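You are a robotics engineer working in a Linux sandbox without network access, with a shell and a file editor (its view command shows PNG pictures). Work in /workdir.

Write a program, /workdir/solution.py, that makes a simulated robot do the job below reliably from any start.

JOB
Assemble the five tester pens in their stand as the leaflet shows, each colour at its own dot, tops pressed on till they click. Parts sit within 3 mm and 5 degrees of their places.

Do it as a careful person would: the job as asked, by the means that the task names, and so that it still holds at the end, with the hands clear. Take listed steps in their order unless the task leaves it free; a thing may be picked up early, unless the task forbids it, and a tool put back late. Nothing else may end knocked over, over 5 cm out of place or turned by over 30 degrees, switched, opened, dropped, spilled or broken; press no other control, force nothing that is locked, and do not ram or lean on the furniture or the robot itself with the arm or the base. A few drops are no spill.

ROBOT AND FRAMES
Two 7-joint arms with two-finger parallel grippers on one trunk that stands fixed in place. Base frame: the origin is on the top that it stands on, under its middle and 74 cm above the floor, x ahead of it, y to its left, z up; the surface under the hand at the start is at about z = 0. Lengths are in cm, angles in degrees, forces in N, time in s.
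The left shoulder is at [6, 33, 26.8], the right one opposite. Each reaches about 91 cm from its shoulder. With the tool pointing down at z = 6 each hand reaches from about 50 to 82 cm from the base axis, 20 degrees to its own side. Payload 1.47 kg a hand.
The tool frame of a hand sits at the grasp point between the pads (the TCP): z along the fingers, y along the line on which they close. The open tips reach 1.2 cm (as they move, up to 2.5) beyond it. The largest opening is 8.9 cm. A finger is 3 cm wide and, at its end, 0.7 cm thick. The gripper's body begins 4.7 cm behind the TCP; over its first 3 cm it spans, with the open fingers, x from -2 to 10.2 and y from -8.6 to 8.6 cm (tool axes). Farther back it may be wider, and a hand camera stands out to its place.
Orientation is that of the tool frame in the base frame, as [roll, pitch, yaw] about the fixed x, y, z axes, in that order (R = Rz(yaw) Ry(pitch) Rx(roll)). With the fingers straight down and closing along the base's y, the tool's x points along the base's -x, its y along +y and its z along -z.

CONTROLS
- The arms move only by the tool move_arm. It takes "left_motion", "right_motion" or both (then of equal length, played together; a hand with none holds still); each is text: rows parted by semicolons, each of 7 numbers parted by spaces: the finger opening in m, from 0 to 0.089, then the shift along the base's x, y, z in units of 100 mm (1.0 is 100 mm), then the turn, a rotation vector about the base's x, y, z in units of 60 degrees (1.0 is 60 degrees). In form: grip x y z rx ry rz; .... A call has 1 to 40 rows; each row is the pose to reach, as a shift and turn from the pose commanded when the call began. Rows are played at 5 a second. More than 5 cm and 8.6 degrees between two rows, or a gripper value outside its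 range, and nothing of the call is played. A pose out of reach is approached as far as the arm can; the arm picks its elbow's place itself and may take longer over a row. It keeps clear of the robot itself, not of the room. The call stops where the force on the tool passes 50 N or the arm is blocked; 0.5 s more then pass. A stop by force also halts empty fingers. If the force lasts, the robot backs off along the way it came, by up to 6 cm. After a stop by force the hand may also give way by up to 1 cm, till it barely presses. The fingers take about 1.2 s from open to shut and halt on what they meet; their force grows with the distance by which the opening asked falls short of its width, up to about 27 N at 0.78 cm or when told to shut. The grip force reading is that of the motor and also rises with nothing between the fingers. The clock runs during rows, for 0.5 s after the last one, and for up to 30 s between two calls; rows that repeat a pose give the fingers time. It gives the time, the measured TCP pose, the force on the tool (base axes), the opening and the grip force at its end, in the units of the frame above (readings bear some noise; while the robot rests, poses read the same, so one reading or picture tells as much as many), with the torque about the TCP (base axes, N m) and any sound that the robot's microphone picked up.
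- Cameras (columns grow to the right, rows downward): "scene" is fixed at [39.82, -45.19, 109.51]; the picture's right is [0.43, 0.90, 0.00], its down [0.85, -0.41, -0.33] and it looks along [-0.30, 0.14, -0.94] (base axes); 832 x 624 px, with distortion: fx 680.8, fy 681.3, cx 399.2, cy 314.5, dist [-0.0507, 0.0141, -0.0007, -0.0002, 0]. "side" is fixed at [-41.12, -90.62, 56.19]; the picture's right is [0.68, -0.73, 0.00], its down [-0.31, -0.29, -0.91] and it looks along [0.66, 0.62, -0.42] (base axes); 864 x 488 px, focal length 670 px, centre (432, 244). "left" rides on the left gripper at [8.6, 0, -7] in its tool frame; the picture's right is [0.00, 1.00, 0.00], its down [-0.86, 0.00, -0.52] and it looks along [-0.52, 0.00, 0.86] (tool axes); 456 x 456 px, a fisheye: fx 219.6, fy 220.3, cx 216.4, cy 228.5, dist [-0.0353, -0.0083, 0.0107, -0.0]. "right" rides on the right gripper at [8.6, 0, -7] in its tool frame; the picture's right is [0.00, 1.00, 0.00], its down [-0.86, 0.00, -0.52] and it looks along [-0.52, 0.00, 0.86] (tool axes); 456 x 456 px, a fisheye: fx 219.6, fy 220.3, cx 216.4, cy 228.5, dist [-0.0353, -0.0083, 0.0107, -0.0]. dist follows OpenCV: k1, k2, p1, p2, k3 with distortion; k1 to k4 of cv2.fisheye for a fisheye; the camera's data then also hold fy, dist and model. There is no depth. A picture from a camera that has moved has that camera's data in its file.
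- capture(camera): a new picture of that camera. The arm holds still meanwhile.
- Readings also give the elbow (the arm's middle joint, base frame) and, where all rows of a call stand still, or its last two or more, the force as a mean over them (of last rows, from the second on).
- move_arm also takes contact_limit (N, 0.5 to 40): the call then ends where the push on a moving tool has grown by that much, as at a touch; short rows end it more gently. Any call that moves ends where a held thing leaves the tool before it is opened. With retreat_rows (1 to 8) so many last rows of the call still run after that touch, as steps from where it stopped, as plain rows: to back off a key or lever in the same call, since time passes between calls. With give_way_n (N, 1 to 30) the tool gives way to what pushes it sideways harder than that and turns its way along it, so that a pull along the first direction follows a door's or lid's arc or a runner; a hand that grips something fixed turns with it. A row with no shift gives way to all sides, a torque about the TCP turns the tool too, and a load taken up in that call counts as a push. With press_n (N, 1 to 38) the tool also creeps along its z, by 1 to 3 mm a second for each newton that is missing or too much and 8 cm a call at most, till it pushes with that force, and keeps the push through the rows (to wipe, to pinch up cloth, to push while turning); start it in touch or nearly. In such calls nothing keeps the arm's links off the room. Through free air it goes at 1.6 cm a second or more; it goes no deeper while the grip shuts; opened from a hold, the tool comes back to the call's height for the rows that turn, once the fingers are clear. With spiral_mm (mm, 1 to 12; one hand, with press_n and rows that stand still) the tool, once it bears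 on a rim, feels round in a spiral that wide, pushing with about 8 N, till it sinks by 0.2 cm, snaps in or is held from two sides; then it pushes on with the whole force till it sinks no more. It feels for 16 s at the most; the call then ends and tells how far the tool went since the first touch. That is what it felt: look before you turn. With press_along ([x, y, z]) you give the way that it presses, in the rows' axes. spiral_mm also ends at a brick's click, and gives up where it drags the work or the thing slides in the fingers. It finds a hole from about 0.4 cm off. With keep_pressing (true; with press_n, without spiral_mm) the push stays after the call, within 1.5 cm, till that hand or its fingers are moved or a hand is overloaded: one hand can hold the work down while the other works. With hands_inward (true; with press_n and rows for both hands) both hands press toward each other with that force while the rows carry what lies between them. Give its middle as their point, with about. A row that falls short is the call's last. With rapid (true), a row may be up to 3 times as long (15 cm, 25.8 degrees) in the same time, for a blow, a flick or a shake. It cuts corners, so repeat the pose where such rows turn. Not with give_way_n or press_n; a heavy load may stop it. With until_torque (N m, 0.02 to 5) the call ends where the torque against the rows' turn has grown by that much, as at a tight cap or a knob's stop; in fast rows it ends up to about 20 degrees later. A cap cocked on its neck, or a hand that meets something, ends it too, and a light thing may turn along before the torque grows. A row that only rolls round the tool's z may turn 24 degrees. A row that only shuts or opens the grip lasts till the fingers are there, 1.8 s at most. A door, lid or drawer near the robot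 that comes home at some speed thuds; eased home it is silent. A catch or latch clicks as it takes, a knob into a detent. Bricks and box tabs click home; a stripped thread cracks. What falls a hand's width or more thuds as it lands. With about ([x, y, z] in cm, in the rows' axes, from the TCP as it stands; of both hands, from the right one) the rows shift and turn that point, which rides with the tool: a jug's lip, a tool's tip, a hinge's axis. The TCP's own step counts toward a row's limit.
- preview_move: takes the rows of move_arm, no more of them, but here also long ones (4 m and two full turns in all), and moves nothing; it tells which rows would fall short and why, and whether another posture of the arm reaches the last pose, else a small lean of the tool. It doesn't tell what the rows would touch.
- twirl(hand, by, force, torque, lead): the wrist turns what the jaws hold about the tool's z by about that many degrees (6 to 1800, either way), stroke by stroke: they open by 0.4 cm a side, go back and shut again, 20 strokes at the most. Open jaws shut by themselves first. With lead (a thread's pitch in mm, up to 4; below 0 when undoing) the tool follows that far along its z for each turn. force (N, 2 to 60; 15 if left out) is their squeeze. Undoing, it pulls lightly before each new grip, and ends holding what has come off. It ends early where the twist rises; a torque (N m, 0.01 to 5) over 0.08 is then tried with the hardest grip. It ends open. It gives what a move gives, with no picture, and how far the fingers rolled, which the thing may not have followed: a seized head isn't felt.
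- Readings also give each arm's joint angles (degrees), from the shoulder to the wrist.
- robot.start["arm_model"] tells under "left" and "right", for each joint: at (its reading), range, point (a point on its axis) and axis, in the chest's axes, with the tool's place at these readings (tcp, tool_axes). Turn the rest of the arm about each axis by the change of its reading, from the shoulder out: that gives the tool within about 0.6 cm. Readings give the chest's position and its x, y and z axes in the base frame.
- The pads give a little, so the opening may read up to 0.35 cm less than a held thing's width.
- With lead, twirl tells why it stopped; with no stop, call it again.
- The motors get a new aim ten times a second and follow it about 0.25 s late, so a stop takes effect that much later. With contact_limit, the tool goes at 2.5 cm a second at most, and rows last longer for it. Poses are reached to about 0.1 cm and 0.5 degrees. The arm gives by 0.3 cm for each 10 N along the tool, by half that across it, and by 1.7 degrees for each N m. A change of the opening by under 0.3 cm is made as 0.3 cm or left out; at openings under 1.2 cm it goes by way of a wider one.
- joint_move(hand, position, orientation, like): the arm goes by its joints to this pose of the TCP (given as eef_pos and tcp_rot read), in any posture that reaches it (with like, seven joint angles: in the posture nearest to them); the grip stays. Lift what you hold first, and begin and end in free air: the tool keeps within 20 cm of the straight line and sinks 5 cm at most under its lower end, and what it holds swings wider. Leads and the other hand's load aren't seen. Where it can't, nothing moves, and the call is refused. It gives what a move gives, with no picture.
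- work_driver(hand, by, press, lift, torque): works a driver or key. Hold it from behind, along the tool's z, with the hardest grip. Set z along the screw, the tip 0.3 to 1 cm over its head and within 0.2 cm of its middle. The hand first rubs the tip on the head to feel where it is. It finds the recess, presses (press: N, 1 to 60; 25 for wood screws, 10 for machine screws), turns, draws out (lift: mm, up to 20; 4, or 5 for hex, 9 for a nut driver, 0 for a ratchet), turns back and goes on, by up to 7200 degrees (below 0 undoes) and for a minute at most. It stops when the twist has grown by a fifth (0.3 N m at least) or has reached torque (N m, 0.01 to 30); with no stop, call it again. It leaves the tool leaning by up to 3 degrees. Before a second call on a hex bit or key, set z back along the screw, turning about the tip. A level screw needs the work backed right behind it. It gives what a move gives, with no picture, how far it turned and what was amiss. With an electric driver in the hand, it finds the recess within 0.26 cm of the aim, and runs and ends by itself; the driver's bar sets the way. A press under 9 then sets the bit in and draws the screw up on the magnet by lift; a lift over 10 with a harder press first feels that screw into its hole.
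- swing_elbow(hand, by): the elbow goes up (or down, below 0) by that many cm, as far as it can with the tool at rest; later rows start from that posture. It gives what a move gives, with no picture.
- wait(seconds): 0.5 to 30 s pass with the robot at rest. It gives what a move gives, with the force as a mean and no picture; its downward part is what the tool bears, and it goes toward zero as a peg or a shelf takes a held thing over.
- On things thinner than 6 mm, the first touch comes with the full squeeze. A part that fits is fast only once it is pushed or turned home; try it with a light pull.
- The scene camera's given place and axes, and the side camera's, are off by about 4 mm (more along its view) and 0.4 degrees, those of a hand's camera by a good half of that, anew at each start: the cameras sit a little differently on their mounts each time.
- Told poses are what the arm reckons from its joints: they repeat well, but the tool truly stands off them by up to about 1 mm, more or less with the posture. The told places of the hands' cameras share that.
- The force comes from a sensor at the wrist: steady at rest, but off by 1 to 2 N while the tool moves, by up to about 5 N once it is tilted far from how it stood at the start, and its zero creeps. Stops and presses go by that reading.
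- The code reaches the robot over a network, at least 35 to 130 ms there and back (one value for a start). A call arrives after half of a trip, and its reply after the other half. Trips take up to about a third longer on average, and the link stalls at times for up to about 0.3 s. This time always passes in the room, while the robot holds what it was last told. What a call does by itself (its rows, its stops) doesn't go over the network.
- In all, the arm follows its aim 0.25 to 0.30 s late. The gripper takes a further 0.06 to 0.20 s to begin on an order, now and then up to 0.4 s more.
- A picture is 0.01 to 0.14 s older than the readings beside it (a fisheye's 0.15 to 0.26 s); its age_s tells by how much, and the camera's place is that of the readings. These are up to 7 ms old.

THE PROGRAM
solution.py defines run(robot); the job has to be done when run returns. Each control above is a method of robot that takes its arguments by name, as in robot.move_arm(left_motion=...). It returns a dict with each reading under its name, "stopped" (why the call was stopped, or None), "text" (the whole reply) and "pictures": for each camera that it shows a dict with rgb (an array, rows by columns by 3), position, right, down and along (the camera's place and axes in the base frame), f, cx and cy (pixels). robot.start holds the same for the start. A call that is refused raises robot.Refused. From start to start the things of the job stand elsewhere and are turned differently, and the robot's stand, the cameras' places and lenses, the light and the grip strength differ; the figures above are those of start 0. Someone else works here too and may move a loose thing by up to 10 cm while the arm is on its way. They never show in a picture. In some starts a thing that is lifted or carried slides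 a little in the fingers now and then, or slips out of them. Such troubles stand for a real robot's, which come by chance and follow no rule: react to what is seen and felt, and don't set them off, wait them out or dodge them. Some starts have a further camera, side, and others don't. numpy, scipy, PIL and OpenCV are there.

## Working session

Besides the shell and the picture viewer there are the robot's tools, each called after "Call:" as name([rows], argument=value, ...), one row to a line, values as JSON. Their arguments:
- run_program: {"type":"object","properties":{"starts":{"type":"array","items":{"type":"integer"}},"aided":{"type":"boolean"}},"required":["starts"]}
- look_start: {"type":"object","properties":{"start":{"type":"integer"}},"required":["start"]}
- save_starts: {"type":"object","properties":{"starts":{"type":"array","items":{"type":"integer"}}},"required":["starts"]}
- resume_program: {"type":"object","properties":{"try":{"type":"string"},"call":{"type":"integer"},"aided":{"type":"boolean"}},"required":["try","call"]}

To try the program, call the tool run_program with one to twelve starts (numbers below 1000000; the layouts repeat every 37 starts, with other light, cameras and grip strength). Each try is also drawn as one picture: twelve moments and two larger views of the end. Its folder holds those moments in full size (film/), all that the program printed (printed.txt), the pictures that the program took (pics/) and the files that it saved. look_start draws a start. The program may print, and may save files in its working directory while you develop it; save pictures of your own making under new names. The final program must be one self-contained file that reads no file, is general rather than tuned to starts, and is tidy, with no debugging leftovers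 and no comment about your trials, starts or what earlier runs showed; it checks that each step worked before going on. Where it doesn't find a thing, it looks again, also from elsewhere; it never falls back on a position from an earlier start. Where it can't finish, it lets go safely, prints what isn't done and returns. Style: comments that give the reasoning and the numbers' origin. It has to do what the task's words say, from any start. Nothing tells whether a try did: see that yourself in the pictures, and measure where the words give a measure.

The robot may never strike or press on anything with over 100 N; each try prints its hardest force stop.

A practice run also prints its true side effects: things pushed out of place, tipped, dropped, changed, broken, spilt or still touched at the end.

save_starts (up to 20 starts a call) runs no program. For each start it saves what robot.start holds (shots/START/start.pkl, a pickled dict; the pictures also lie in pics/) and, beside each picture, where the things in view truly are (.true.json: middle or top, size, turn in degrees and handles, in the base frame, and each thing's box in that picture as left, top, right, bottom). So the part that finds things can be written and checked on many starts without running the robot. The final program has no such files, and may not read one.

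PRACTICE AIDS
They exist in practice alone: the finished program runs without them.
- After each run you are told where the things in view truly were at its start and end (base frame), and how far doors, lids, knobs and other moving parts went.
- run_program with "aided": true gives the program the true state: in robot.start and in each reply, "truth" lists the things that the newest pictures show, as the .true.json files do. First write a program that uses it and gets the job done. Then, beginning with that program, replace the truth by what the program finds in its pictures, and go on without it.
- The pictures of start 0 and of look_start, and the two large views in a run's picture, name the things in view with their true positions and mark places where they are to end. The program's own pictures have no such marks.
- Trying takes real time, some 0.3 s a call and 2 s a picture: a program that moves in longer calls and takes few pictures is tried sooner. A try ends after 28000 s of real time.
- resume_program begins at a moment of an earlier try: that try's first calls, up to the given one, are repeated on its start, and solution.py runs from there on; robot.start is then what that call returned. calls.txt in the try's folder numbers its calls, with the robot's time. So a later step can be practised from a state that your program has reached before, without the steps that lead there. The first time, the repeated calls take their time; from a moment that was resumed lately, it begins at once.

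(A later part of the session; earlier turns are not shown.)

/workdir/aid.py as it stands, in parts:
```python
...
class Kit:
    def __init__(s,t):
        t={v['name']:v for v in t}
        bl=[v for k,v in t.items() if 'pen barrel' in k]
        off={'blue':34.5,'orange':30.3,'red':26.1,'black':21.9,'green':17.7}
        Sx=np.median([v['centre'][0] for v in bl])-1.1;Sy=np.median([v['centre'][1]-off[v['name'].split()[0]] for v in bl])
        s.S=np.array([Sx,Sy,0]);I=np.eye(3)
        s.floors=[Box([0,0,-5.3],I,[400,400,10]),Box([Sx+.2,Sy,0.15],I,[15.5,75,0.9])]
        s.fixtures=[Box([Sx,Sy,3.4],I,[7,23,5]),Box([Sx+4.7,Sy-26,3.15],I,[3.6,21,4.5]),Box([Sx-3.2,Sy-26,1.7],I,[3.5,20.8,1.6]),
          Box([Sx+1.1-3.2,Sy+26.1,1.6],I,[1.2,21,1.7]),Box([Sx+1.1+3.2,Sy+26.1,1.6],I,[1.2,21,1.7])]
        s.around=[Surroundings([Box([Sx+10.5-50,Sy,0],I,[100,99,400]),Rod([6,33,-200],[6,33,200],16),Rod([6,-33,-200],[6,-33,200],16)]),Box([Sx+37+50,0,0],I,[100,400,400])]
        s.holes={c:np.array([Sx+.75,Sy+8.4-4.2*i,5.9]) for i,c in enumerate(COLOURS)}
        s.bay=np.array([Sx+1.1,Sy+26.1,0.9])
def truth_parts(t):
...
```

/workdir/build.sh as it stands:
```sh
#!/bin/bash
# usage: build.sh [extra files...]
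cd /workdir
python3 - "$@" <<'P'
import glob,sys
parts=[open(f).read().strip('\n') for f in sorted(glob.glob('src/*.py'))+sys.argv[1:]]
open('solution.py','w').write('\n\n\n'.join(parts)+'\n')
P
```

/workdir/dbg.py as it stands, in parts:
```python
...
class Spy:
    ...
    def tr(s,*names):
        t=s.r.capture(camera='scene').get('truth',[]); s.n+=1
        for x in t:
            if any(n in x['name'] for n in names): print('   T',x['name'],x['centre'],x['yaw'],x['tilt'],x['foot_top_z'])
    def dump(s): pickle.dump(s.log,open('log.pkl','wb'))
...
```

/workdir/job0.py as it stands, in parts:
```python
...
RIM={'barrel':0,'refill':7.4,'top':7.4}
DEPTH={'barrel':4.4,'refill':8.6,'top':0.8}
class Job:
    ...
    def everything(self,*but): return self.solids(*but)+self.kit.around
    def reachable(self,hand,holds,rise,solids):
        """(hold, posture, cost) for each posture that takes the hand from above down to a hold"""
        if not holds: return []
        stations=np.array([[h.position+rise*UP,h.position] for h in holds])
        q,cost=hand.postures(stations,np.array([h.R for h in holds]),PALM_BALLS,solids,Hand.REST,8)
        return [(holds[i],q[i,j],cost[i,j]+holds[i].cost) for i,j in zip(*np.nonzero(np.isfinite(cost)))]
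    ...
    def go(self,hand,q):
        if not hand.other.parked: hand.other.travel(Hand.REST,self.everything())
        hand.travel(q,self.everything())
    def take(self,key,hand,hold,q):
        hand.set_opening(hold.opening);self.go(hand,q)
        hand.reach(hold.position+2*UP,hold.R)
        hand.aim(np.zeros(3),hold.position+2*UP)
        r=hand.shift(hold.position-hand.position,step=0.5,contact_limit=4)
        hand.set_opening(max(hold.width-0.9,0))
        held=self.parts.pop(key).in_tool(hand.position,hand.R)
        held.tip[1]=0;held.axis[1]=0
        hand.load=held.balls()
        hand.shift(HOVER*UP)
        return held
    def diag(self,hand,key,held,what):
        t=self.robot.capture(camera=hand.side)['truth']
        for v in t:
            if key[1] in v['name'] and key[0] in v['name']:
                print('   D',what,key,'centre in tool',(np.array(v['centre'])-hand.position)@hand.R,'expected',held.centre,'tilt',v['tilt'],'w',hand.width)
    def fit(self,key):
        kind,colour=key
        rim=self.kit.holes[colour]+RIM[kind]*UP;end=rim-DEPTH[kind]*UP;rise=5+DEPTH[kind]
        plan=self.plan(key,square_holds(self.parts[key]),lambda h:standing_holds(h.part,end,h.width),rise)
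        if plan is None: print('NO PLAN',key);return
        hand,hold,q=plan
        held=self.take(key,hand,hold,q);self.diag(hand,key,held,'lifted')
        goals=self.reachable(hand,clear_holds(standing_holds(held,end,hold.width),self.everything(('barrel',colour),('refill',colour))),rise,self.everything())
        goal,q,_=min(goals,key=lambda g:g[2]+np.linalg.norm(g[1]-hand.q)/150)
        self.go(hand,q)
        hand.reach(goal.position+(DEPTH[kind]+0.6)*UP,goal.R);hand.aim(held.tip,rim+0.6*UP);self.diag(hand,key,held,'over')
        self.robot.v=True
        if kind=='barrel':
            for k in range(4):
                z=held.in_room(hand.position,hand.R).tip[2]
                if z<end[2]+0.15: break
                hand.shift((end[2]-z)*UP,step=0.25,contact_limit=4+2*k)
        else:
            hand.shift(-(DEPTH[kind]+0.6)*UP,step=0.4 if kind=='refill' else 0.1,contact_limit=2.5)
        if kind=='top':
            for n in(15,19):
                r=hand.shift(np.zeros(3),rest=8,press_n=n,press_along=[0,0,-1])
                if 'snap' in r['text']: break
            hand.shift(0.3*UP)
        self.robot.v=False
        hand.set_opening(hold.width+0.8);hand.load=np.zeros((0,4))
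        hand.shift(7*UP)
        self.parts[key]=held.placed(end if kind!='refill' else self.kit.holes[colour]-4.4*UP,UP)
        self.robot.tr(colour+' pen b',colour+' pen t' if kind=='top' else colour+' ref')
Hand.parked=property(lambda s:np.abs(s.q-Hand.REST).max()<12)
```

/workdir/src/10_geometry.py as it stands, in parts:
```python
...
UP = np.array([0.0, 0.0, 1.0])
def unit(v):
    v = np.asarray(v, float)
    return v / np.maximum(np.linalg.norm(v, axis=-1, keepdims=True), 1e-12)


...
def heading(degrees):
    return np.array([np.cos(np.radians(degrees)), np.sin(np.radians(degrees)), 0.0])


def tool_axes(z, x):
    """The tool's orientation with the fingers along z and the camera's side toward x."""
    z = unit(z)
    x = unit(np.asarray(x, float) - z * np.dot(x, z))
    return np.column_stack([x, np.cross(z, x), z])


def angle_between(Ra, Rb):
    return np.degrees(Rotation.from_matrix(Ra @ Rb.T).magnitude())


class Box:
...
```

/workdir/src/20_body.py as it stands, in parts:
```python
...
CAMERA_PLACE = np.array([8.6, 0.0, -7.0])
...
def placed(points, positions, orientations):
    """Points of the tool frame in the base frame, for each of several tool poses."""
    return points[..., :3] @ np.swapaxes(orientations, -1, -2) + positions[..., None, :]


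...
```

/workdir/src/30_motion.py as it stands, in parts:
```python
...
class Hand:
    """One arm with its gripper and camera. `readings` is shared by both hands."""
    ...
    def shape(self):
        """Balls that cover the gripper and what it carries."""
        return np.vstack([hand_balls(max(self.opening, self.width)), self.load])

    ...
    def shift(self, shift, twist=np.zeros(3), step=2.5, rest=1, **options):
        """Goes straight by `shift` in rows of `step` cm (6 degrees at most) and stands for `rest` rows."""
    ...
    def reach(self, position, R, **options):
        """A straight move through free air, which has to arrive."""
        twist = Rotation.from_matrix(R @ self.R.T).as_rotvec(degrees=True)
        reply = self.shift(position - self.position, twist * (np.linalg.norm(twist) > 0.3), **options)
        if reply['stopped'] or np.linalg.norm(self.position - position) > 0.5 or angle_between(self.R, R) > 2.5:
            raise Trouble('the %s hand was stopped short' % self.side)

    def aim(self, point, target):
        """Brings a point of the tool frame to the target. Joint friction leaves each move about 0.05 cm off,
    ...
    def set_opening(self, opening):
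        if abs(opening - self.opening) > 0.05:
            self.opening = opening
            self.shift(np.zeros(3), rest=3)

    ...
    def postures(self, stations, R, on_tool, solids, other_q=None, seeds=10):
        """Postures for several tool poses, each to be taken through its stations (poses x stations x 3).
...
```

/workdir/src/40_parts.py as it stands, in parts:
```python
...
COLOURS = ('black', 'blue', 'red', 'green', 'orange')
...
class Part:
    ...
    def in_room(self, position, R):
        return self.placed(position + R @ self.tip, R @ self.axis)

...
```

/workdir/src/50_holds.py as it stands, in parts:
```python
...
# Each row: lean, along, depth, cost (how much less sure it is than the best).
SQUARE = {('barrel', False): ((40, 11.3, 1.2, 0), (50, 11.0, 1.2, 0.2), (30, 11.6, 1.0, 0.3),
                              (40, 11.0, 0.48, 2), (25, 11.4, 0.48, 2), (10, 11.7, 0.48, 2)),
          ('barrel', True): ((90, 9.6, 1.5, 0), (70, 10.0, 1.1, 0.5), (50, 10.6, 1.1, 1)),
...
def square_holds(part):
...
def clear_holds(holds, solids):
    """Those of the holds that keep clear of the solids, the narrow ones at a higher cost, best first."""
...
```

Call:
resume_program(try="017_start12", call=208, aided=true)

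```text
start 12: the program ran to its end; ended at 367 s after 34 calls; force stops 0; side effects: none; picture: runs/019_start12/film.png
truly, at the start (base frame, cm): black pen barrel middle [26.9, 12.4, 2.7], turned -90.0 degrees; bare black refill middle [30.5, -31.3, 6.6], turned -90.0 degrees; blue pen barrel middle [26.9, 25.0, 2.7], turned -90.0 degrees; bare blue refill middle [30.5, -43.8, 6.6], turned -90.0 degrees; red pen barrel middle [26.9, 16.6, 2.7], turned -90.0 degrees; bare red refill middle [30.5, -35.4, 6.6], turned -90.0 degrees; green pen barrel middle [26.9, 8.2, 2.7], turned -90.0 degrees; bare green refill middle [30.5, -27.1, 6.6], turned -90.0 degrees; orange pen barrel middle [26.9, 20.8, 2.7], turned -90.0 degrees; bare orange refill middle [30.5, -39.6, 6.6], turned -90.0 degrees; black pen top middle [25.7, -33.8, 1.5], turned -29.0 degrees; blue pen top middle [27.1, -41.7, 1.5], turned 133.0 degrees; red pen top middle [27.6, -44.1, 1.5], turned 146.0 degrees; green pen top middle [22.6, -27.1, 3.5], turned -90.0 degrees; orange pen top middle [19.4, -31.9, 1.5], turned -36.0 degrees; tester pen leaflet middle [50.7, -21.4, 13.3], turned -90.0 degrees
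truly, at the end (base frame, cm): black pen barrel middle [26.6, -1.1, 7.4], turned -68.0 degrees; bare black refill middle [26.5, -1.2, 6.9], turned -104.0 degrees; blue pen barrel middle [26.6, -5.3, 7.4], turned -64.0 degrees; bare blue refill middle [26.6, -5.3, 6.9], turned -41.0 degrees; red pen barrel middle [26.4, -9.7, 7.4], turned -112.0 degrees; bare red refill middle [24.1, -7.6, 6.2], turned -111.0 degrees; green pen barrel middle [26.5, -13.8, 7.4], turned -112.0 degrees; orange pen barrel middle [26.6, -17.8, 7.4], turned -113.0 degrees; bare orange refill middle [26.6, -17.8, 6.9], turned -45.0 degrees; black pen top middle [36.9, -36.0, 0.9], turned 67.0 degrees; blue pen top middle [27.2, -41.6, 1.5], turned 132.0 degrees; red pen top middle [27.6, -44.1, 1.5], turned 146.0 degrees; green pen top middle [22.6, -27.1, 3.5], turned -90.0 degrees; orange pen top middle [19.4, -31.9, 1.5], turned -36.0 degrees; practice cloth middle [21.0, -63.8, 1.5], its own corners [[12.3, -57.1, 2.0], [10.3, -70.6, 0.2], [28.8, -69.4, 1.2], [30.8, -59.1, 0.1]], 31% lying open; pen parts board middle [26.8, -9.5, 2.6], turned -90.0 degrees
 move r [26.03, -33.77, 11.28] [179.7, 0.1, 0.1] F [0.4, -0.4, -0.6] w 1.24 q [33, -64, -42, 174, -41, 69, 29]   
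   T black pen top [26.3, -33.8, 9.4] 90.0 90 [8.5, 10.3]
  #16 move r [37.11, -36.09, 11.03] [179.9, -0.1, -0.4] F [0.2, -0.3, -0.3] w 1.24 q [52, -36, -60, 156, -40, 52, 26]   
   T black pen top [37.4, -36.1, 9.2] 90.0 90 [8.3, 10.1]
  #18 move r [37.08, -36.06, 3.89] [179.9, 0.0, -0.4] F [0.2, -0.3, -0.5] w 1.24 q [66, -20, -79, 159, -40, 32, 24]  {'contact_limit': 3} ["stopped in row 17 (right hand): the force on the tool changed by as much as was asked; the commanded pose now lies on the row's line, as far along as "]
   T black pen top [37.4, -36.0, 2.0] 90.0 90 [1.2, 2.9]
  #20 move r [37.1, -35.98, 3.92] [179.9, -0.1, -0.4] F [0.4, -0.2, -0.3] w 1.8 q [66, -20, -79, 159, -40, 32, 24]   
  #21 move r [37.06, -35.99, 11.96] [179.9, -0.1, -0.4] F [0.4, -0.4, -0.5] w 1.8 q [51, -37, -58, 155, -39, 54, 25]   
   T black pen top [36.9, -36.0, 0.9] 66.0 71 [-0.5, 2.3]
  #23 move r [37.06, -35.99, 11.95] [179.9, -0.1, -0.4] F [0.4, -0.4, -0.4] w 0.0 q [51, -37, -58, 155, -39, 54, 25]   
  #25 move r [25.31, -45.25, 5.96] [179.9, 0.1, -90.2] F [0.2, -0.2, -0.2] w 0.0 q [10, -44, -57, 173, -51, 48, 92]   
  #26 move r [25.21, -45.29, 5.98] [-180.0, 0.1, -90.1] F [0.2, -0.2, -0.2] w 0.0 q [10, -44, -57, 173, -51, 48, 92]   
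  #27 move r [25.19, -45.35, 4.12] [179.9, 0.1, -90.1] F [0.1, -0.3, -0.3] w 0.0 q [12, -38, -61, 173, -54, 41, 93]  {'contact_limit': 3} ["stopped in row 9 (right hand): the force on the tool changed by as much as was asked; the commanded pose now lies on the row's line, as far along as t"]
   T blue pen top [27.1, -41.7, 1.5] 133.0 90 [0.8, 2.3]
   T red pen top [27.6, -44.1, 1.5] 146.0 90 [0.8, 2.3]
  #29 move r [25.14, -42.81, 4.13] [179.9, 0.1, -90.1] F [0.1, -0.3, -0.2] w 0.0 q [12, -40, -57, 176, -53, 42, 97]  {'contact_limit': 4} 
   T blue pen top [27.2, -41.6, 1.5] 132.0 90 [0.8, 2.3]
   T red pen top [27.6, -44.1, 1.5] 146.0 90 [0.8, 2.3]
  #31 move r [25.19, -40.38, 4.16] [179.9, 0.1, -90.1] F [0.1, -0.2, -0.3] w 0.0 q [13, -41, -53, 178, -51, 42, 101]  {'contact_limit': 4} 
   T blue pen top [27.2, -41.6, 1.5] 132.0 90 [0.8, 2.3]
   T red pen top [27.6, -44.1, 1.5] 146.0 90 [0.8, 2.3]
  #33 move r [25.16, -40.32, 12.14] [180.0, 0.0, -90.2] F [0.1, -0.2, -0.5] w 0.0 q [13, -62, -39, 173, -37, 68, 98]   
   T blue pen top [27.2, -41.6, 1.5] 132.0 90 [0.8, 2.3]
   T red pen top [27.6, -44.1, 1.5] 146.0 90 [0.8, 2.3]
```

```bash
cd /workdir && head -24 runs/019_start12/printed.txt | cut -c1-130
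```

```text
  #4 move r [26.07, -33.81, 8.0] [179.8, -0.2, 0.1] F [0.0, -0.3, -0.3] w 4.4 q [32, -58, -48, 177, -47, 60, 29]   
  #5 move r [26.12, -33.79, 5.55] [179.8, -0.1, 0.1] F [0.1, -0.3, -0.2] w 4.4 q [33, -50, -53, 178, -53, 52, 31]   
  #6 move r [26.11, -33.75, 3.27] [179.8, -0.2, 0.1] F [0.5, -0.5, -0.1] w 4.4 q [34, -41, -58, 179, -58, 42, 33]  {'contact_limit
   T black pen top [25.7, -33.8, 1.5] -29.0 90 [0.8, 2.3]
  #8 move r [26.1, -33.74, 3.36] [179.8, -0.2, 0.1] F [0.3, -0.3, -0.6] w 4.4 q [34, -42, -58, 179, -57, 42, 33]   
  #9 move r [26.13, -33.75, 3.39] [179.7, 0.1, 0.1] F [1.4, 0.7, 2.4] w 2.8 q [35, -42, -58, 179, -57, 42, 33]   
   T black pen top [26.1, -33.7, 1.5] 112.0 90 [0.8, 2.3]
  #11 move r [26.08, -33.74, 3.39] [179.9, 0.1, 0.2] F [-1.1, 1.5, 4.2] w 1.24 q [34, -42, -58, 179, -57, 42, 33]   
   T black pen top [26.4, -33.7, 1.5] 90.0 90 [0.7, 2.4]
  #13 move r [26.03, -33.77, 11.28] [179.7, 0.1, 0.1] F [0.4, -0.4, -0.6] w 1.24 q [33, -64, -42, 174, -41, 69, 29]   
   T black pen top [26.3, -33.8, 9.4] 90.0 90 [8.5, 10.3]
  #16 move r [37.11, -36.09, 11.03] [179.9, -0.1, -0.4] F [0.2, -0.3, -0.3] w 1.24 q [52, -36, -60, 156, -40, 52, 26]   
   T black pen top [37.4, -36.1, 9.2] 90.0 90 [8.3, 10.1]
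  #18 move r [37.08, -36.06, 3.89] [179.9, 0.0, -0.4] F [0.2, -0.3, -0.5] w 1.24 q [66, -20, -79, 159, -40, 32, 24]  {'contact_lim
   T black pen top [37.4, -36.0, 2.0] 90.0 90 [1.2, 2.9]
  #20 move r [37.1, -35.98, 3.92] [179.9, -0.1, -0.4] F [0.4, -0.2, -0.3] w 1.8 q [66, -20, -79, 159, -40, 32, 24]   
  #21 move r [37.06, -35.99, 11.96] [179.9, -0.1, -0.4] F [0.4, -0.4, -0.5] w 1.8 q [51, -37, -58, 155, -39, 54, 25]   
   T black pen top [36.9, -36.0, 0.9] 66.0 71 [-0.5, 2.3]
  #23 move r [37.06, -35.99, 11.95] [179.9, -0.1, -0.4] F [0.4, -0.4, -0.4] w 0.0 q [51, -37, -58, 155, -39, 54, 25]   
  #25 move r [25.31, -45.25, 5.96] [179.9, 0.1, -90.2] F [0.2, -0.2, -0.2] w 0.0 q [10, -44, -57, 173, -51, 48, 92]   
  #26 move r [25.21, -45.29, 5.98] [-180.0, 0.1, -90.1] F [0.2, -0.2, -0.2] w 0.0 q [10, -44, -57, 173, -51, 48, 92]   
  #27 move r [25.19, -45.35, 4.12] [179.9, 0.1, -90.1] F [0.1, -0.3, -0.3] w 0.0 q [12, -38, -61, 173, -54, 41, 93]  {'contact_lim
   T blue pen top [27.1, -41.7, 1.5] 133.0 90 [0.8, 2.3]
   T red pen top [27.6, -44.1, 1.5] 146.0 90 [0.8, 2.3]
```

```bash
cd /workdir && python3 - <<'E'
import pickle
L=pickle.load(open('runs/018_start12/log.pkl','rb'))
c=L[0]['pictures']['right'];print({k:(v if k!='rgb' else v.shape) for k,v in c.items()});print(L[0].keys())
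s=pickle.load(open('shots/12/start.pkl','rb'));print(list(s.keys()));print({k:(v if k!='rgb' else v.shape) for k,v in s['pictures']['right'].items()}, s['right_eef_pos'],s['right_tcp_rot'])
import numpy as np
from scipy.spatial.transform import Rotation
for i in (0,1,2,12):
  s=pickle.load(open(f'shots/{i}/start.pkl','rb'))
  for h in('left','right'):
    c=s['pictures'][h];R=Rotation.from_euler('xyz',s[h+'_tcp_rot'],True).as_matrix()
    print(i,h,((np.array(c['position'])-s[h+'_eef_pos'])@R).round(2),(np.array(c['along'])@R).round(3),c['f'],c['cx'],c['cy'],c['rgb'].shape)
E
```

```text
{'position': array([ 30.63, -37.92,  21.01]), 'right': array([ 0.0041, -1.    ,  0.0016]), 'down': array([-0.8549, -0.0027,  0.5189]), 'along': array([-0.5189, -0.0035, -0.8549]), 'f': 219.6, 'cx': 216.4, 'cy': 228.5, 'fy': 220.3, 'dist': array([-0.0353, -0.0083,  0.0107, -0.    ]), 'model': 'fisheye', 'age_s': 0.202, 'rgb': (456, 456, 3)}
dict_keys(['stopped', 'text', 'taken', 'truth', 'pictures'])
['stopped', 'text', 'time_s', 'left_eef_pos', 'left_tcp_rot', 'left_force', 'left_moment', 'left_width', 'left_grasp_force', 'left_joint angles', 'left_elbow', 'right_eef_pos', 'right_tcp_rot', 'right_force', 'right_moment', 'right_width', 'right_grasp_force', 'right_joint angles', 'right_elbow', 'chest position', 'chest axes', 'pictures', 'arm_model']
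{'position': array([ 10.06, -70.99,  42.95]), 'right': array([ 9.0e-04,  1.0e+00, -1.5e-03]), 'down': array([ 0.8572, -0.    ,  0.5151]), 'along': array([ 0.5151, -0.0019, -0.8572]), 'f': 219.6, 'cx': 216.4, 'cy': 228.5, 'fy': 220.3, 'dist': array([-0.0353, -0.0083,  0.0107, -0.    ]), 'model': 'fisheye', 'age_s': 0.224, 'rgb': (456, 456, 3)} [18.6, -71.03, 35.9] [180.0, 0.0, 179.9]
0 left [ 8.53  0.01 -7.06] [-0.516 -0.     0.856] 219.6 216.4 228.5 (456, 456, 3)
0 right [ 8.61 -0.01 -7.04] [-0.516 -0.001  0.856] 219.6 216.4 228.5 (456, 456, 3)
1 left [ 8.62  0.04 -7.06] [-0.517  0.     0.856] 219.6 216.4 228.5 (456, 456, 3)
1 right [ 8.54 -0.03 -7.03] [-0.517  0.     0.856] 219.6 216.4 228.5 (456, 456, 3)
2 left [ 8.59 -0.02 -7.04] [-0.517  0.001  0.856] 219.6 216.4 228.5 (456, 456, 3)
2 right [ 8.52  0.01 -7.  ] [-0.518 -0.     0.855] 219.6 216.4 228.5 (456, 456, 3)
12 left [ 8.62 -0.03 -7.02] [-0.516 -0.001  0.856] 219.6 216.4 228.5 (456, 456, 3)
12 right [ 8.54  0.03 -7.05] [-0.515 -0.001  0.857] 219.6 216.4 228.5 (456, 456, 3)
```

```bash
cd /workdir && python3 - <<'E'
s=open('src/50_holds.py').read()
s=s.replace("""((40, 11.3, 1.2, 0), (50, 11.0, 1.2, 0.2), (30, 11.6, 1.0, 0.3),
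                              (40, 11.0, 0.48, 2), (25, 11.4, 0.48, 2), (10, 11.7, 0.48, 2))""","""((40, 6.9, 1.1, 0), (50, 6.7, 1.1, 0.2), (30, 7.3, 1.0, 0.1), (40, 11.3, 1.2, 0.5),
                              (40, 7.0, 0.48, 2), (25, 7.4, 0.48, 2), (10, 7.7, 0.48, 2))""")
open('src/50_holds.py','w').write(s)
s=open('aid.py').read()
s=s.replace("Box([Sx+.2,Sy,0.15],I,[15.5,75,0.9])","Box([Sx+1,Sy,0.15],I,[17.2,75,0.9])")
open('aid.py','w').write(s)
s=open('job0.py').read()
s=s.replace("DEPTH={'barrel':4.4,","DEPTH={'barrel':1.8,")
s=s.replace("""            for k in range(4):
                z=held.in_room(hand.position,hand.R).tip[2]
                if z<end[2]+0.15: break
                hand.shift((end[2]-z)*UP,step=0.25,contact_limit=4+2*k)
""","""            hand.shift(-(DEPTH[kind]+0.6)*UP,step=0.4,contact_limit=3)
            self.robot.v=False
            hand.opening=1.55;hand.shift(np.zeros(3),rest=5)
""")
s=s.replace("self.parts[key]=held.placed(end if kind!='refill' else","self.parts[key]=held.placed(end if kind=='top' else")
s=s.replace("        self.robot.v=True\n","")
s=s.replace("""                print('   D',what,key,'centre in tool',(np.array(v['centre'])-hand.position)@hand.R,'expected',held.centre,'tilt',v['tilt'],'w',hand.width)""",
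"""                e=(np.array(v['centre'])-hand.position)@hand.R-held.centre
                print('   D',what,key,'off',e,'tilt',v['tilt'],'w',hand.width,'SLID' if np.linalg.norm(e)>0.3 else '')""")
s=s.replace("self.robot.tr(colour+' pen b',colour+' pen t' if kind=='top' else colour+' ref')","self.tell(hand,colour)")
s=s.replace("Hand.parked=","""    def tell(self,hand,colour):
        t=self.snap(hand,'after')['truth']
        print('   T',[(v['name'].replace(colour,'').replace('pen','').strip(),v['centre'],v['tilt']) for v in t if colour in v['name'] and v['centre'][2]>5 and abs(v['centre'][0]-self.kit.S[0])<2.5])
    def snap(self,hand,tag):
        self.robot.wait(seconds=0.5)
        L=self.robot.capture(camera=hand.side);L.update(tag=tag,side=hand.side,position=hand.position,R=hand.R,width=hand.width);return L
    def look_at(self,hand,target,distance,direction,unlike=(),tag=''):
        own=tool_axes([-0.3,0,0.95],[1,0,0])
        R=np.array([tool_axes(direction,heading(a)+1e-3*UP)@own.T for a in range(0,360,15)])
        p=target-distance*unit(direction)-R@CAMERA_PLACE
        solids=self.everything()
        q,cost=hand.postures(p[:,None],R,hand.shape()+[0,0,0,1.5],solids,Hand.REST,8)
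        cost=cost+np.linalg.norm(q-hand.q,axis=-1)/150-np.array([min([90]+[angle_between(r,u) for u in unlike])/30 for r in R])[:,None]
        if not np.isfinite(cost.min()): print('no view',tag);return
        self.go(hand,q[np.unravel_index(cost.argmin(),cost.shape)])
        return self.snap(hand,tag)
    def straighten(self,hand,colour):
        key=('barrel',colour);part=self.parts[key];solids=self.everything(key)
        holds=clear_holds([h for h in square_holds(part) if h.kind[0]==90 and h.kind[2]==1],solids)
        for h in holds: h.opening=2.8
        last=None
        for k in range(2):
            c=[g for g in self.reachable(hand,[h for h in holds if last is None or abs(h.R[:,1]@last)<0.1],5,solids)]
            if not c: print('no straighten');return
            hold,q,_=min(c,key=lambda g:g[2]+np.linalg.norm(g[1]-hand.q)/60);last=hold.R[:,1]
            hand.set_opening(2.8);self.go(hand,q);hand.reach(hold.position+UP,hold.R);hand.aim(np.zeros(3),hold.position+UP)
            hand.set_opening(1.3);hand.set_opening(2.8);hand.shift(4*UP)
        self.tell(hand,colour)
Hand.parked=""")
s=s.replace("t=self.robot.capture(camera=hand.side)['truth']\n        for v in t:\n            if key[1]","t=self.snap(hand,what+' %s %s'%key)['truth']\n        for v in t:\n            if key[1]")
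s=s.replace("hand.set_opening(hold.opening);self.go(hand,q)\n","""hand.set_opening(hold.opening);self.go(hand,q)
        now=truth_parts(self.snap(hand,'hover %s %s'%key)['truth']).get(key)
        if now is not None and np.linalg.norm(now.centre-self.parts[key].centre)>0.3: print('MOVED',key,now.centre,self.parts[key].centre)
""")
open('job0.py','w').write(s)
E
cat > exp.py <<'E'
def run(robot):
    r=Spy(robot,False);job=Job(r);L,Rh=job.hands;S=job.kit.S;A=np.array
    try:
        for h in job.hands:
            if h.position[2]<33: h.shift((33-h.position[2])*UP)
        for h in (Rh,L):
            if h is Rh:
                job.look_at(h,A([28,-12,0]),46,-UP,tag='over');job.look_at(h,A([28,6,0]),46,-UP,tag='over')
            seen=[]
            for d in([0,0,-1],[0,.6,-1],[0,-.6,-1],[0,0,-1]):
                v=job.look_at(h,S+[0,0,5.9],21,d,seen,'stand')
                if v: seen.append(v['R'])
            for u in((-20,-34) if h is Rh else (20,32)):
                job.look_at(h,S+[0,u,0.9],28,-UP,tag='bay')
        for kind in('barrel','refill'):
            for c in COLOURS: job.fit((kind,c))
            if kind=='barrel':
                job.look_at(L,S+[0,0,5.9],25,-UP,tag='barrels');job.look_at(L,S+[0,0,9],22,[-1,0,-1],tag='barrels')
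                for c in COLOURS: job.straighten(L,c)
        for u in(-18,-28,-38): job.look_at(Rh,S+[0.7,u,0.9],22,-UP,tag='tops')
        job.look_at(Rh,S+[-6,-26,0.9],22,[0.2,0,-1],tag='tops')
    except Trouble as e: print('TROUBLE',e)
    r.dump()
E
./build.sh dbg.py aid.py job0.py exp.py && python3 -c "import solution"
```

```text
(no output)
```

Call:
run_program(starts=[0,7,13,28,33,24], aided=true)

```text
start 0: the program ran to its end; ended at 15 s after 3 calls; force stops 0; side effects: none; picture: runs/020_start0/film.png
truly, at the start (base frame, cm): black pen barrel middle [21.9, 7.4, 2.7], turned -90.0 degrees; bare black refill middle [25.5, -36.3, 6.6], turned -90.0 degrees; blue pen barrel middle [21.9, 20.0, 2.7], turned -90.0 degrees; bare blue refill middle [25.5, -48.8, 6.6], turned -90.0 degrees; red pen barrel middle [21.9, 11.6, 2.7], turned -90.0 degrees; bare red refill middle [25.5, -40.4, 6.6], turned -90.0 degrees; green pen barrel middle [21.9, 3.2, 2.7], turned -90.0 degrees; bare green refill middle [25.5, -32.1, 6.6], turned -90.0 degrees; orange pen barrel middle [21.9, 15.8, 2.7], turned -90.0 degrees; bare orange refill middle [25.5, -44.6, 6.6], turned -90.0 degrees; black pen top middle [22.9, -38.9, 1.5], turned 17.0 degrees; blue pen top middle [23.0, -47.9, 1.5], turned -16.0 degrees; red pen top middle [26.1, -54.4, 0.8], turned -112.0 degrees; green pen top middle [18.4, -26.7, 1.5], turned 93.0 degrees; orange pen top middle [21.0, -28.6, 1.5], turned 160.0 degrees; sign post middle [9.8, -86.7, 7.0], turned -90.0 degrees
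truly, at the end (base frame, cm): black pen barrel middle [21.9, 7.4, 2.7], turned -90.0 degrees; bare black refill middle [25.5, -36.3, 6.6], turned -90.0 degrees; blue pen barrel middle [21.9, 20.0, 2.7], turned -90.0 degrees; bare blue refill middle [25.5, -48.8, 6.6], turned -90.0 degrees; red pen barrel middle [21.9, 11.6, 2.7], turned -90.0 degrees; bare red refill middle [25.5, -40.4, 6.6], turned -90.0 degrees; green pen barrel middle [21.9, 3.2, 2.7], turned -90.0 degrees; bare green refill middle [25.5, -32.1, 6.6], turned -90.0 degrees; orange pen barrel middle [21.9, 15.8, 2.7], turned -90.0 degrees; bare orange refill middle [25.5, -44.6, 6.6], turned -90.0 degrees; black pen top middle [22.9, -38.9, 1.5], turned 17.0 degrees; blue pen top middle [23.0, -47.9, 1.5], turned -16.0 degrees; red pen top middle [26.1, -54.4, 0.8], turned -112.0 degrees; green pen top middle [18.4, -26.7, 1.5], turned 93.0 degrees; orange pen top middle [21.0, -28.6, 1.5], turned 160.0 degrees; sign post middle [9.8, -86.7, 7.0], turned -90.0 degrees
TROUBLE the left arm did not arrive

start 7: the program ran to its end; ended at 15 s after 3 calls; force stops 1, the hardest at 50 N; side effects: none; picture: runs/020_start7/film.png
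truly, at the start (base frame, cm): black pen barrel middle [21.9, 12.4, 2.7], turned -90.0 degrees; bare black refill middle [25.5, -31.3, 6.6], turned -90.0 degrees; blue pen barrel middle [21.9, 25.0, 2.7], turned -90.0 degrees; bare blue refill middle [25.5, -43.8, 6.6], turned -90.0 degrees; red pen barrel middle [21.9, 16.6, 2.7], turned -90.0 degrees; bare red refill middle [25.5, -35.4, 6.6], turned -90.0 degrees; green pen barrel middle [21.9, 8.2, 2.7], turned -90.0 degrees; bare green refill middle [25.5, -27.1, 6.6], turned -90.0 degrees; orange pen barrel middle [21.9, 20.8, 2.7], turned -90.0 degrees; bare orange refill middle [25.5, -39.6, 6.6], turned -90.0 degrees; black pen top middle [17.6, -35.5, 3.5], turned -90.0 degrees; blue pen top middle [22.8, -41.2, 1.5], turned -15.0 degrees; red pen top middle [22.3, -45.1, 1.5], turned -5.0 degrees; green pen top middle [17.6, -27.1, 3.5], turned -90.0 degrees; orange pen top middle [15.0, -32.1, 1.5], turned -4.0 degrees; tester pen leaflet middle [43.4, -20.0, 13.3], turned -89.0 degrees
truly, at the end (base frame, cm): black pen barrel middle [21.9, 12.4, 2.7], turned -90.0 degrees; bare black refill middle [25.5, -31.3, 6.6], turned -90.0 degrees; blue pen barrel middle [21.9, 25.0, 2.7], turned -90.0 degrees; bare blue refill middle [25.5, -43.8, 6.6], turned -90.0 degrees; red pen barrel middle [21.9, 16.6, 2.7], turned -90.0 degrees; bare red refill middle [25.5, -35.4, 6.6], turned -90.0 degrees; green pen barrel middle [21.9, 8.2, 2.7], turned -90.0 degrees; bare green refill middle [25.5, -27.1, 6.6], turned -90.0 degrees; orange pen barrel middle [21.9, 20.8, 2.7], turned -90.0 degrees; bare orange refill middle [25.5, -39.6, 6.6], turned -90.0 degrees; black pen top middle [17.6, -35.5, 3.5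], turned -90.0 degrees; blue pen top middle [22.8, -41.2, 1.5], turned -15.0 degrees; red pen top middle [22.3, -45.1, 1.5], turned -5.0 degrees; green pen top middle [17.6, -27.1, 3.5], turned -90.0 degrees; orange pen top middle [15.0, -32.1, 1.5], turned -4.0 degrees; sign post middle [9.8, -81.7, 7.0], turned -90.0 degrees
TROUBLE the left arm did not arrive

start 13: the program ran to its end; ended at 473 s after 341 calls; force stops 0; side effects: none; picture: runs/020_start13/film.png
truly, at the start (base frame, cm): black pen barrel middle [31.9, 27.4, 2.7], turned -90.0 degrees; bare black refill middle [35.5, -16.4, 6.6], turned -90.0 degrees; blue pen barrel middle [31.9, 40.0, 2.7], turned -90.0 degrees; bare blue refill middle [35.5, -28.8, 6.6], turned -90.0 degrees; red pen barrel middle [31.9, 31.6, 2.7], turned -90.0 degrees; bare red refill middle [35.5, -20.4, 6.6], turned -90.0 degrees; green pen barrel middle [31.9, 23.2, 2.7], turned -90.0 degrees; bare green refill middle [35.5, -12.2, 6.6], turned -90.0 degrees; orange pen barrel middle [31.9, 35.8, 2.7], turned -90.0 degrees; bare orange refill middle [35.5, -24.7, 6.6], turned -90.0 degrees; black pen top middle [32.4, -19.8, 1.5], turned 42.0 degrees; blue pen top middle [24.2, -21.5, 1.5], turned 50.0 degrees; red pen top middle [24.2, -29.6, 1.5], turned -43.0 degrees; green pen top middle [27.6, -12.1, 3.5], turned -90.0 degrees; orange pen top middle [24.4, -17.9, 1.5], turned 33.0 degrees; pen tester stand middle [30.8, 5.5, 3.4], turned -90.0 degrees
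truly, at the end (base frame, cm): black pen barrel middle [31.9, 27.4, 2.7], turned -90.0 degrees; bare black refill middle [31.6, 13.4, 6.7], turned -80.0 degrees; blue pen barrel middle [31.6, 9.7, 7.4], turned -71.0 degrees; bare blue refill middle [31.6, 9.7, 6.9], turned -105.0 degrees; red pen barrel middle [31.7, 5.5, 7.4], turned -67.0 degrees; bare red refill middle [31.7, 5.5, 6.9], turned -67.0 degrees; green pen barrel middle [31.6, 1.3, 7.4], turned -95.0 degrees; bare green refill middle [31.6, 1.3, 6.9], turned -84.0 degrees; orange pen barrel middle [31.6, -3.0, 7.4], turned -81.0 degrees; bare orange refill middle [31.6, -2.9, 6.9], turned -69.0 degrees; black pen top middle [32.4, -19.8, 1.5], turned 42.0 degrees; blue pen top middle [24.2, -21.5, 1.5], turned 50.0 degrees; red pen top middle [24.2, -29.6, 1.5], turned -43.0 degrees; green pen top middle [27.5, -12.1, 3.5], turned -90.0 degrees; orange pen top middle [24.4, -17.9, 1.5], turned 33.0 degrees; sign post middle [19.8, -66.7, 7.0], turned -90.0 degrees
NO PLAN ('barrel', 'black')
plan ('barrel', 'blue') left (30, 1.0, -1) cost 3.5
   D lifted ('barrel', 'blue') off [ 0.02 -0.    0.04] tilt 90 w 1.16 
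   D over ('barrel', 'blue') off [ 0.05  0.03 -0.03] tilt 1 w 1.16 
   T [('barrel', [31.6, 9.7, 7.4], 0)]
plan ('barrel', 'red') left (30, 1.0, -1) cost 2.6
   D lifted ('barrel', 'red') off [-0.02  0.04  0.04] tilt 90 w 1.16 
   D over ('barrel', 'red') off [-0.03 -0.05  0.06] tilt 0 w 1.12 
   T [('barrel', [31.7, 5.5, 7.4], 1)]
plan ('barrel', 'green') left (30, 1.0, -1) cost 2.4
   D lifted ('barrel', 'green') off [-0.02 -0.02 -0.  ] tilt 90 w 1.16 
   D over ('barrel', 'green') off [ 0.05  0.03 -0.01] tilt 1 w 1.16 
   T [('barrel', [31.6, 1.3, 7.4], 0)]
plan ('barrel', 'orange') left (30, 1.0, -1) cost 2.5
   D lifted ('barrel', 'orange') off [-0.02  0.04 -0.03] tilt 90 w 1.16 
   D over ('barrel', 'orange') off [-0.05  0.02 -0.02] tilt 1 w 1.16 
   T [('barrel', [31.6, -3.0, 7.4], 0)]
no straighten
   T [('barrel', [31.6, 9.7, 7.4], 0)]
   T [('barrel', [31.7, 5.5, 7.4], 1)]
   T [('barrel', [31.6, 1.3, 7.4], 0)]
   T [('barrel', [31.6, -3.0, 7.4], 0)]
plan ('refill', 'black') left (90, 1.5, -1) cost 0.6
   D lifted ('refill', 'black') off [-0.01  0.    0.04] tilt 1 w 0.6 
   D over ('refill', 'black') off [-0.01 -0.06  0.  ] tilt 1 w 0.6 
   T [('bare  refill', [31.6, 13.4, 6.7], 5)]
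plan ('refill', 'blue') left (70, 1.0, 1) cost 1.6
   D lifted ('refill', 'blue') off [ 0.02 -0.01  0.09] tilt 1 w 0.6 
   D over ('refill', 'blue') off [0.01 0.   0.07] tilt 1 w 0.6 
   T [('barrel', [31.6, 9.7, 7.4], 0), ('bare  refill', [31.6, 9.7, 6.9], 0)]
plan ('refill', 'red') left (90, 1.5, -1) cost 0.8
   D lifted ('refill', 'red') off [ 0.04 -0.04  0.1 ] tilt 0 w 0.6 
   D over ('refill', 'red') off [-0.   -0.02  0.05] tilt 0 w 0.6 
   T [('barrel', [31.7, 5.5, 7.4], 0), ('bare  refill', [31.7, 5.5, 6.9], 0)]
plan ('refill', 'green') left (90, 1.5, 1) cost 0.4
   D lifted ('refill', 'green') off [-0.04  0.05  0.02] tilt 1 w 0.6 
   D over ('refill', 'green') off [-0.05  0.    0.04] tilt 1 w 0.6 
   T [('barrel', [31.6, 1.3, 7.4], 0), ('bare  refill', [31.6, 1.3, 6.9], 0)]
plan ('refill', 'orange') left (90, 1.5, -1) cost 1.0
   D lifted ('refill', 'orange') off [-0.03 -0.05  0.08] tilt 0 w 0.6 
   D over ('refill', 'orange') off [-0.03 -0.    0.09] tilt 0 w 0.6 
   T [('barrel', [31.6, -3.0, 7.4], 0), ('bare  refill', [31.6, -2.9, 6.9], 1)]
TROUBLE the left arm did not arrive

start 28: the program ran to its end; ended at 16 s after 4 calls; force stops 1, the hardest at 62 N; side effects: none; picture: runs/020_start28/film.png
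truly, at the start (base frame, cm): black pen barrel middle [21.9, 17.4, 2.7], turned -90.0 degrees; bare black refill middle [25.5, -26.3, 6.6], turned -90.0 degrees; blue pen barrel middle [21.9, 30.0, 2.7], turned -90.0 degrees; bare blue refill middle [25.5, -38.8, 6.6], turned -90.0 degrees; red pen barrel middle [21.9, 21.6, 2.7], turned -90.0 degrees; bare red refill middle [25.5, -30.4, 6.6], turned -90.0 degrees; green pen barrel middle [21.9, 13.2, 2.7], turned -90.0 degrees; bare green refill middle [25.5, -22.1, 6.6], turned -90.0 degrees; orange pen barrel middle [21.9, 25.8, 2.7], turned -90.0 degrees; bare orange refill middle [25.5, -34.6, 6.6], turned -90.0 degrees; black pen top middle [17.6, -30.5, 3.5], turned -90.0 degrees; blue pen top middle [21.2, -32.1, 1.5], turned -5.0 degrees; red pen top middle [20.8, -35.3, 1.5], turned 15.0 degrees; green pen top middle [14.7, -23.1, 1.5], turned -31.0 degrees; orange pen top middle [17.6, -26.3, 3.5], turned -90.0 degrees; tester pen leaflet middle [44.3, -2.4, 13.3], turned -96.0 degrees
truly, at the end (base frame, cm): black pen barrel middle [21.9, 17.4, 2.7], turned -90.0 degrees; bare black refill middle [25.5, -26.3, 6.6], turned -90.0 degrees; blue pen barrel middle [21.9, 30.0, 2.7], turned -90.0 degrees; bare blue refill middle [25.5, -38.8, 6.6], turned -90.0 degrees; red pen barrel middle [21.9, 21.6, 2.7], turned -90.0 degrees; bare red refill middle [25.5, -30.4, 6.6], turned -90.0 degrees; green pen barrel middle [21.9, 13.2, 2.7], turned -90.0 degrees; bare green refill middle [25.5, -22.1, 6.6], turned -90.0 degrees; orange pen barrel middle [21.9, 25.8, 2.7], turned -90.0 degrees; bare orange refill middle [25.5, -34.6, 6.6], turned -90.0 degrees; black pen top middle [17.6, -30.5, 3.5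], turned -90.0 degrees; blue pen top middle [21.2, -32.1, 1.5], turned -5.0 degrees; red pen top middle [20.8, -35.3, 1.5], turned 15.0 degrees; green pen top middle [14.7, -23.1, 1.5], turned -31.0 degrees; orange pen top middle [17.6, -26.3, 3.5], turned -90.0 degrees; practice cloth middle [16.0, -58.8, 1.5], its own corners [[7.3, -52.1, 2.0], [5.3, -65.6, 0.2], [23.8, -64.4, 1.2], [25.8, -54.1, 0.1]], 31% lying open
TROUBLE the left arm did not arrive

start 33: the program ran to its end; ended at 11 s after 2 calls; force stops 0; side effects: none; picture: runs/020_start33/film.png
truly, at the start (base frame, cm): black pen barrel middle [21.9, 2.4, 2.7], turned -90.0 degrees; bare black refill middle [25.5, -41.3, 6.6], turned -90.0 degrees; blue pen barrel middle [21.9, 15.0, 2.7], turned -90.0 degrees; bare blue refill middle [25.5, -53.8, 6.6], turned -90.0 degrees; red pen barrel middle [21.9, 6.6, 2.7], turned -90.0 degrees; bare red refill middle [25.5, -45.4, 6.6], turned -90.0 degrees; green pen barrel middle [21.9, -1.8, 2.7], turned -90.0 degrees; bare green refill middle [25.5, -37.1, 6.6], turned -90.0 degrees; orange pen barrel middle [21.9, 10.8, 2.7], turned -90.0 degrees; bare orange refill middle [25.5, -49.6, 6.6], turned -90.0 degrees; black pen top middle [21.0, -49.6, 1.5], turned 26.0 degrees; blue pen top middle [22.9, -51.1, 1.5], turned -2.0 degrees; red pen top middle [23.6, -61.8, 0.6], turned -107.0 degrees; green pen top middle [18.0, -33.3, 1.5], turned 46.0 degrees; orange pen top middle [14.6, -41.0, 1.5], turned -30.0 degrees; tester pen leaflet middle [45.5, -11.8, 13.3], turned -93.0 degrees
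truly, at the end (base frame, cm): black pen barrel middle [21.9, 2.4, 2.7], turned -90.0 degrees; bare black refill middle [25.5, -41.3, 6.6], turned -90.0 degrees; blue pen barrel middle [21.9, 15.0, 2.7], turned -90.0 degrees; bare blue refill middle [25.5, -53.8, 6.6], turned -90.0 degrees; red pen barrel middle [21.9, 6.6, 2.7], turned -90.0 degrees; bare red refill middle [25.5, -45.4, 6.6], turned -90.0 degrees; green pen barrel middle [21.9, -1.8, 2.7], turned -90.0 degrees; bare green refill middle [25.5, -37.1, 6.6], turned -90.0 degrees; orange pen barrel middle [21.9, 10.8, 2.7], turned -90.0 degrees; bare orange refill middle [25.5, -49.6, 6.6], turned -90.0 degrees; black pen top middle [21.0, -49.6, 1.5], turned 26.0 degrees; blue pen top middle [22.9, -51.1, 1.5], turned -2.0 degrees; red pen top middle [23.6, -61.8, 0.6], turned -107.0 degrees; green pen top middle [18.0, -33.3, 1.5], turned 46.0 degrees; orange pen top middle [14.6, -41.0, 1.5], turned -30.0 degrees; sign post middle [9.8, -91.7, 7.0], turned -90.0 degrees
TROUBLE the left arm did not arrive

start 24: the program ran to its end; ended at 622 s after 397 calls; force stops 0; side effects: none; picture: runs/020_start24/film.png
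truly, at the start (base frame, cm): black pen barrel middle [21.9, 27.4, 2.7], turned -90.0 degrees; bare black refill middle [25.5, -16.3, 6.6], turned -90.0 degrees; blue pen barrel middle [21.9, 40.0, 2.7], turned -90.0 degrees; bare blue refill middle [25.5, -28.8, 6.6], turned -90.0 degrees; red pen barrel middle [21.9, 31.6, 2.7], turned -90.0 degrees; bare red refill middle [25.5, -20.4, 6.6], turned -90.0 degrees; green pen barrel middle [21.9, 23.2, 2.7], turned -90.0 degrees; bare green refill middle [25.5, -12.1, 6.6], turned -90.0 degrees; orange pen barrel middle [21.9, 35.8, 2.7], turned -90.0 degrees; bare orange refill middle [25.5, -24.6, 6.6], turned -90.0 degrees; black pen top middle [20.2, -20.6, 1.5], turned -22.0 degrees; blue pen top middle [22.8, -26.2, 1.5], turned -57.0 degrees; red pen top middle [21.7, -30.0, 1.5], turned 171.0 degrees; green pen top middle [17.6, -12.1, 3.5], turned -90.0 degrees; orange pen top middle [17.6, -16.3, 3.5], turned -90.0 degrees; tester pen leaflet middle [45.9, 6.4, 13.3], turned -84.0 degrees
truly, at the end (base frame, cm): black pen barrel middle [21.6, 13.9, 7.4], turned 127.0 degrees; bare black refill middle [21.6, 13.9, 6.9], turned -109.0 degrees; blue pen barrel middle [21.7, 9.7, 7.4], turned 7.0 degrees; bare blue refill middle [21.7, 9.7, 6.9], turned -55.0 degrees; red pen barrel middle [21.7, 5.5, 7.4], turned -23.0 degrees; bare red refill middle [21.7, 5.5, 6.9], turned -80.0 degrees; green pen barrel middle [21.5, 1.3, 7.4], turned -53.0 degrees; bare green refill middle [21.6, 1.3, 6.9], turned -93.0 degrees; orange pen barrel middle [21.6, -3.0, 7.4], turned -65.0 degrees; bare orange refill middle [21.5, -3.0, 6.9], turned -76.0 degrees; black pen top middle [20.8, -20.6, 1.5], turned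 -6.0 degrees; blue pen top middle [22.9, -26.2, 1.5], turned -20.0 degrees; red pen top middle [21.3, -29.6, 1.5], turned 140.0 degrees; green pen top middle [17.6, -12.1, 3.5], turned -90.0 degrees; orange pen top middle [17.6, -16.3, 3.5], turned -90.0 degrees; pen parts board middle [21.8, 5.5, 2.6], turned -90.0 degrees
barrel', [21.6, 13.9, 7.4], 0)]
plan ('barrel', 'blue') left (30, 1.0, -1) cost 4.4
   D lifted ('barrel', 'blue') off [ 0.   -0.01  0.07] tilt 90 w 1.15 
   D over ('barrel', 'blue') off [0.04 0.09 0.01] tilt 1 w 1.15 
   T [('barrel', [21.6, 9.8, 7.4], 0)]
plan ('barrel', 'red') left (30, 1.0, -1) cost 6.2
   D lifted ('barrel', 'red') off [ 0.03 -0.04  0.02] tilt 90 w 1.15 
   D over ('barrel', 'red') off [ 0.07  0.07 -0.02] tilt 1 w 1.15 
   T [('barrel', [21.7, 5.5, 7.4], 1)]
plan ('barrel', 'green') left (30, 1.0, -1) cost 5.3
   D lifted ('barrel', 'green') off [-0.04 -0.02  0.  ] tilt 90 w 1.15 
   D over ('barrel', 'green') off [ 0.02 -0.01  0.01] tilt 0 w 1.15 
   T [('barrel', [21.5, 1.3, 7.4], 0)]
plan ('barrel', 'orange') left (30, 1.0, -1) cost 4.5
   D lifted ('barrel', 'orange') off [0.02 0.04 0.05] tilt 90 w 1.15 
   D over ('barrel', 'orange') off [ 0.05  0.03 -0.07] tilt 1 w 1.15 
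   T [('barrel', [21.5, -2.9, 7.4], 0)]
   T [('barrel', [21.6, 13.9, 7.4], 0)]
   T [('barrel', [21.6, 9.8, 7.4], 0)]
   T [('barrel', [21.7, 5.5, 7.4], 0)]
   T [('barrel', [21.5, 1.3, 7.4], 0)]
   T [('barrel', [21.5, -2.9, 7.4], 0)]
plan ('refill', 'black') left (90, 1.5, -1) cost 0.9
   D lifted ('refill', 'black') off [ 0.02 -0.07  0.12] tilt 0 w 0.61 
   D over ('refill', 'black') off [-0.05 -0.01  0.13] tilt 0 w 0.61 
   T [('barrel', [21.6, 13.9, 7.4], 0), ('bare  refill', [21.6, 13.9, 6.9], 0)]
plan ('refill', 'blue') left (90, 1.5, -1) cost 1.5
   D lifted ('refill', 'blue') off [-0.03 -0.06  0.03] tilt 1 w 0.61 
   D over ('refill', 'blue') off [-0.03  0.01  0.07] tilt 1 w 0.61 
   T [('barrel', [21.6, 9.7, 7.4], 0), ('bare  refill', [21.7, 9.7, 6.9], 0)]
plan ('refill', 'red') left (90, 1.5, 1) cost 0.7
   D lifted ('refill', 'red') off [-0.02 -0.11  0.06] tilt 1 w 0.61 
   D over ('refill', 'red') off [-0.07 -0.06  0.08] tilt 1 w 0.61 
   T [('barrel', [21.7, 5.5, 7.4], 0), ('bare  refill', [21.7, 5.5, 6.9], 0)]
plan ('refill', 'green') left (90, 1.5, 1) cost 0.4
   D lifted ('refill', 'green') off [ 0.01 -0.01  0.07] tilt 1 w 0.61 
   D over ('refill', 'green') off [ 0.04 -0.03  0.02] tilt 1 w 0.61 
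   T [('barrel', [21.5, 1.3, 7.4], 0), ('bare  refill', [21.6, 1.3, 6.9], 0)]
plan ('refill', 'orange') left (90, 1.5, 1) cost 0.7
   D lifted ('refill', 'orange') off [-0.01 -0.07  0.11] tilt 1 w 0.61 
   D over ('refill', 'orange') off [ 0.02 -0.07  0.04] tilt 1 w 0.61 
   T [('barrel', [21.6, -3.0, 7.4], 0), ('bare  refill', [21.5, -3.0, 6.9], 0)]
```

```bash
cd /workdir && ls runs/020_start7/film runs/020_start0/film; python3 -c "
import cv2,numpy as np,glob
ims=[]
for s in (7,28,0):
  f=sorted(glob.glob('runs/020_start%d/film/*'%s)); print(f[-3:])
i=cv2.imread('runs/020_start7/film.png');print(i.shape)
"
```

```text
runs/020_start0/film:
00_0s.png
01_0s.png
02_0s.png
03_14s.png
04_14s.png
05_14s.png
06_14s.png
07_14s.png
08_14s.png
09_15s.png
10_15s.png
11_15s.png

runs/020_start7/film:
00_0s.png
01_0s.png
02_0s.png
03_13s.png
04_13s.png
05_13s.png
06_13s.png
07_13s.png
08_13s.png
09_15s.png
10_15s.png
11_15s.png
['runs/020_start7/film/09_15s.png', 'runs/020_start7/film/10_15s.png', 'runs/020_start7/film/11_15s.png']
['runs/020_start28/film/09_16s.png', 'runs/020_start28/film/10_16s.png', 'runs/020_start28/film/11_16s.png']
['runs/020_start0/film/09_15s.png', 'runs/020_start0/film/10_15s.png', 'runs/020_start0/film/11_15s.png']
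(1000, 1280, 3)
```

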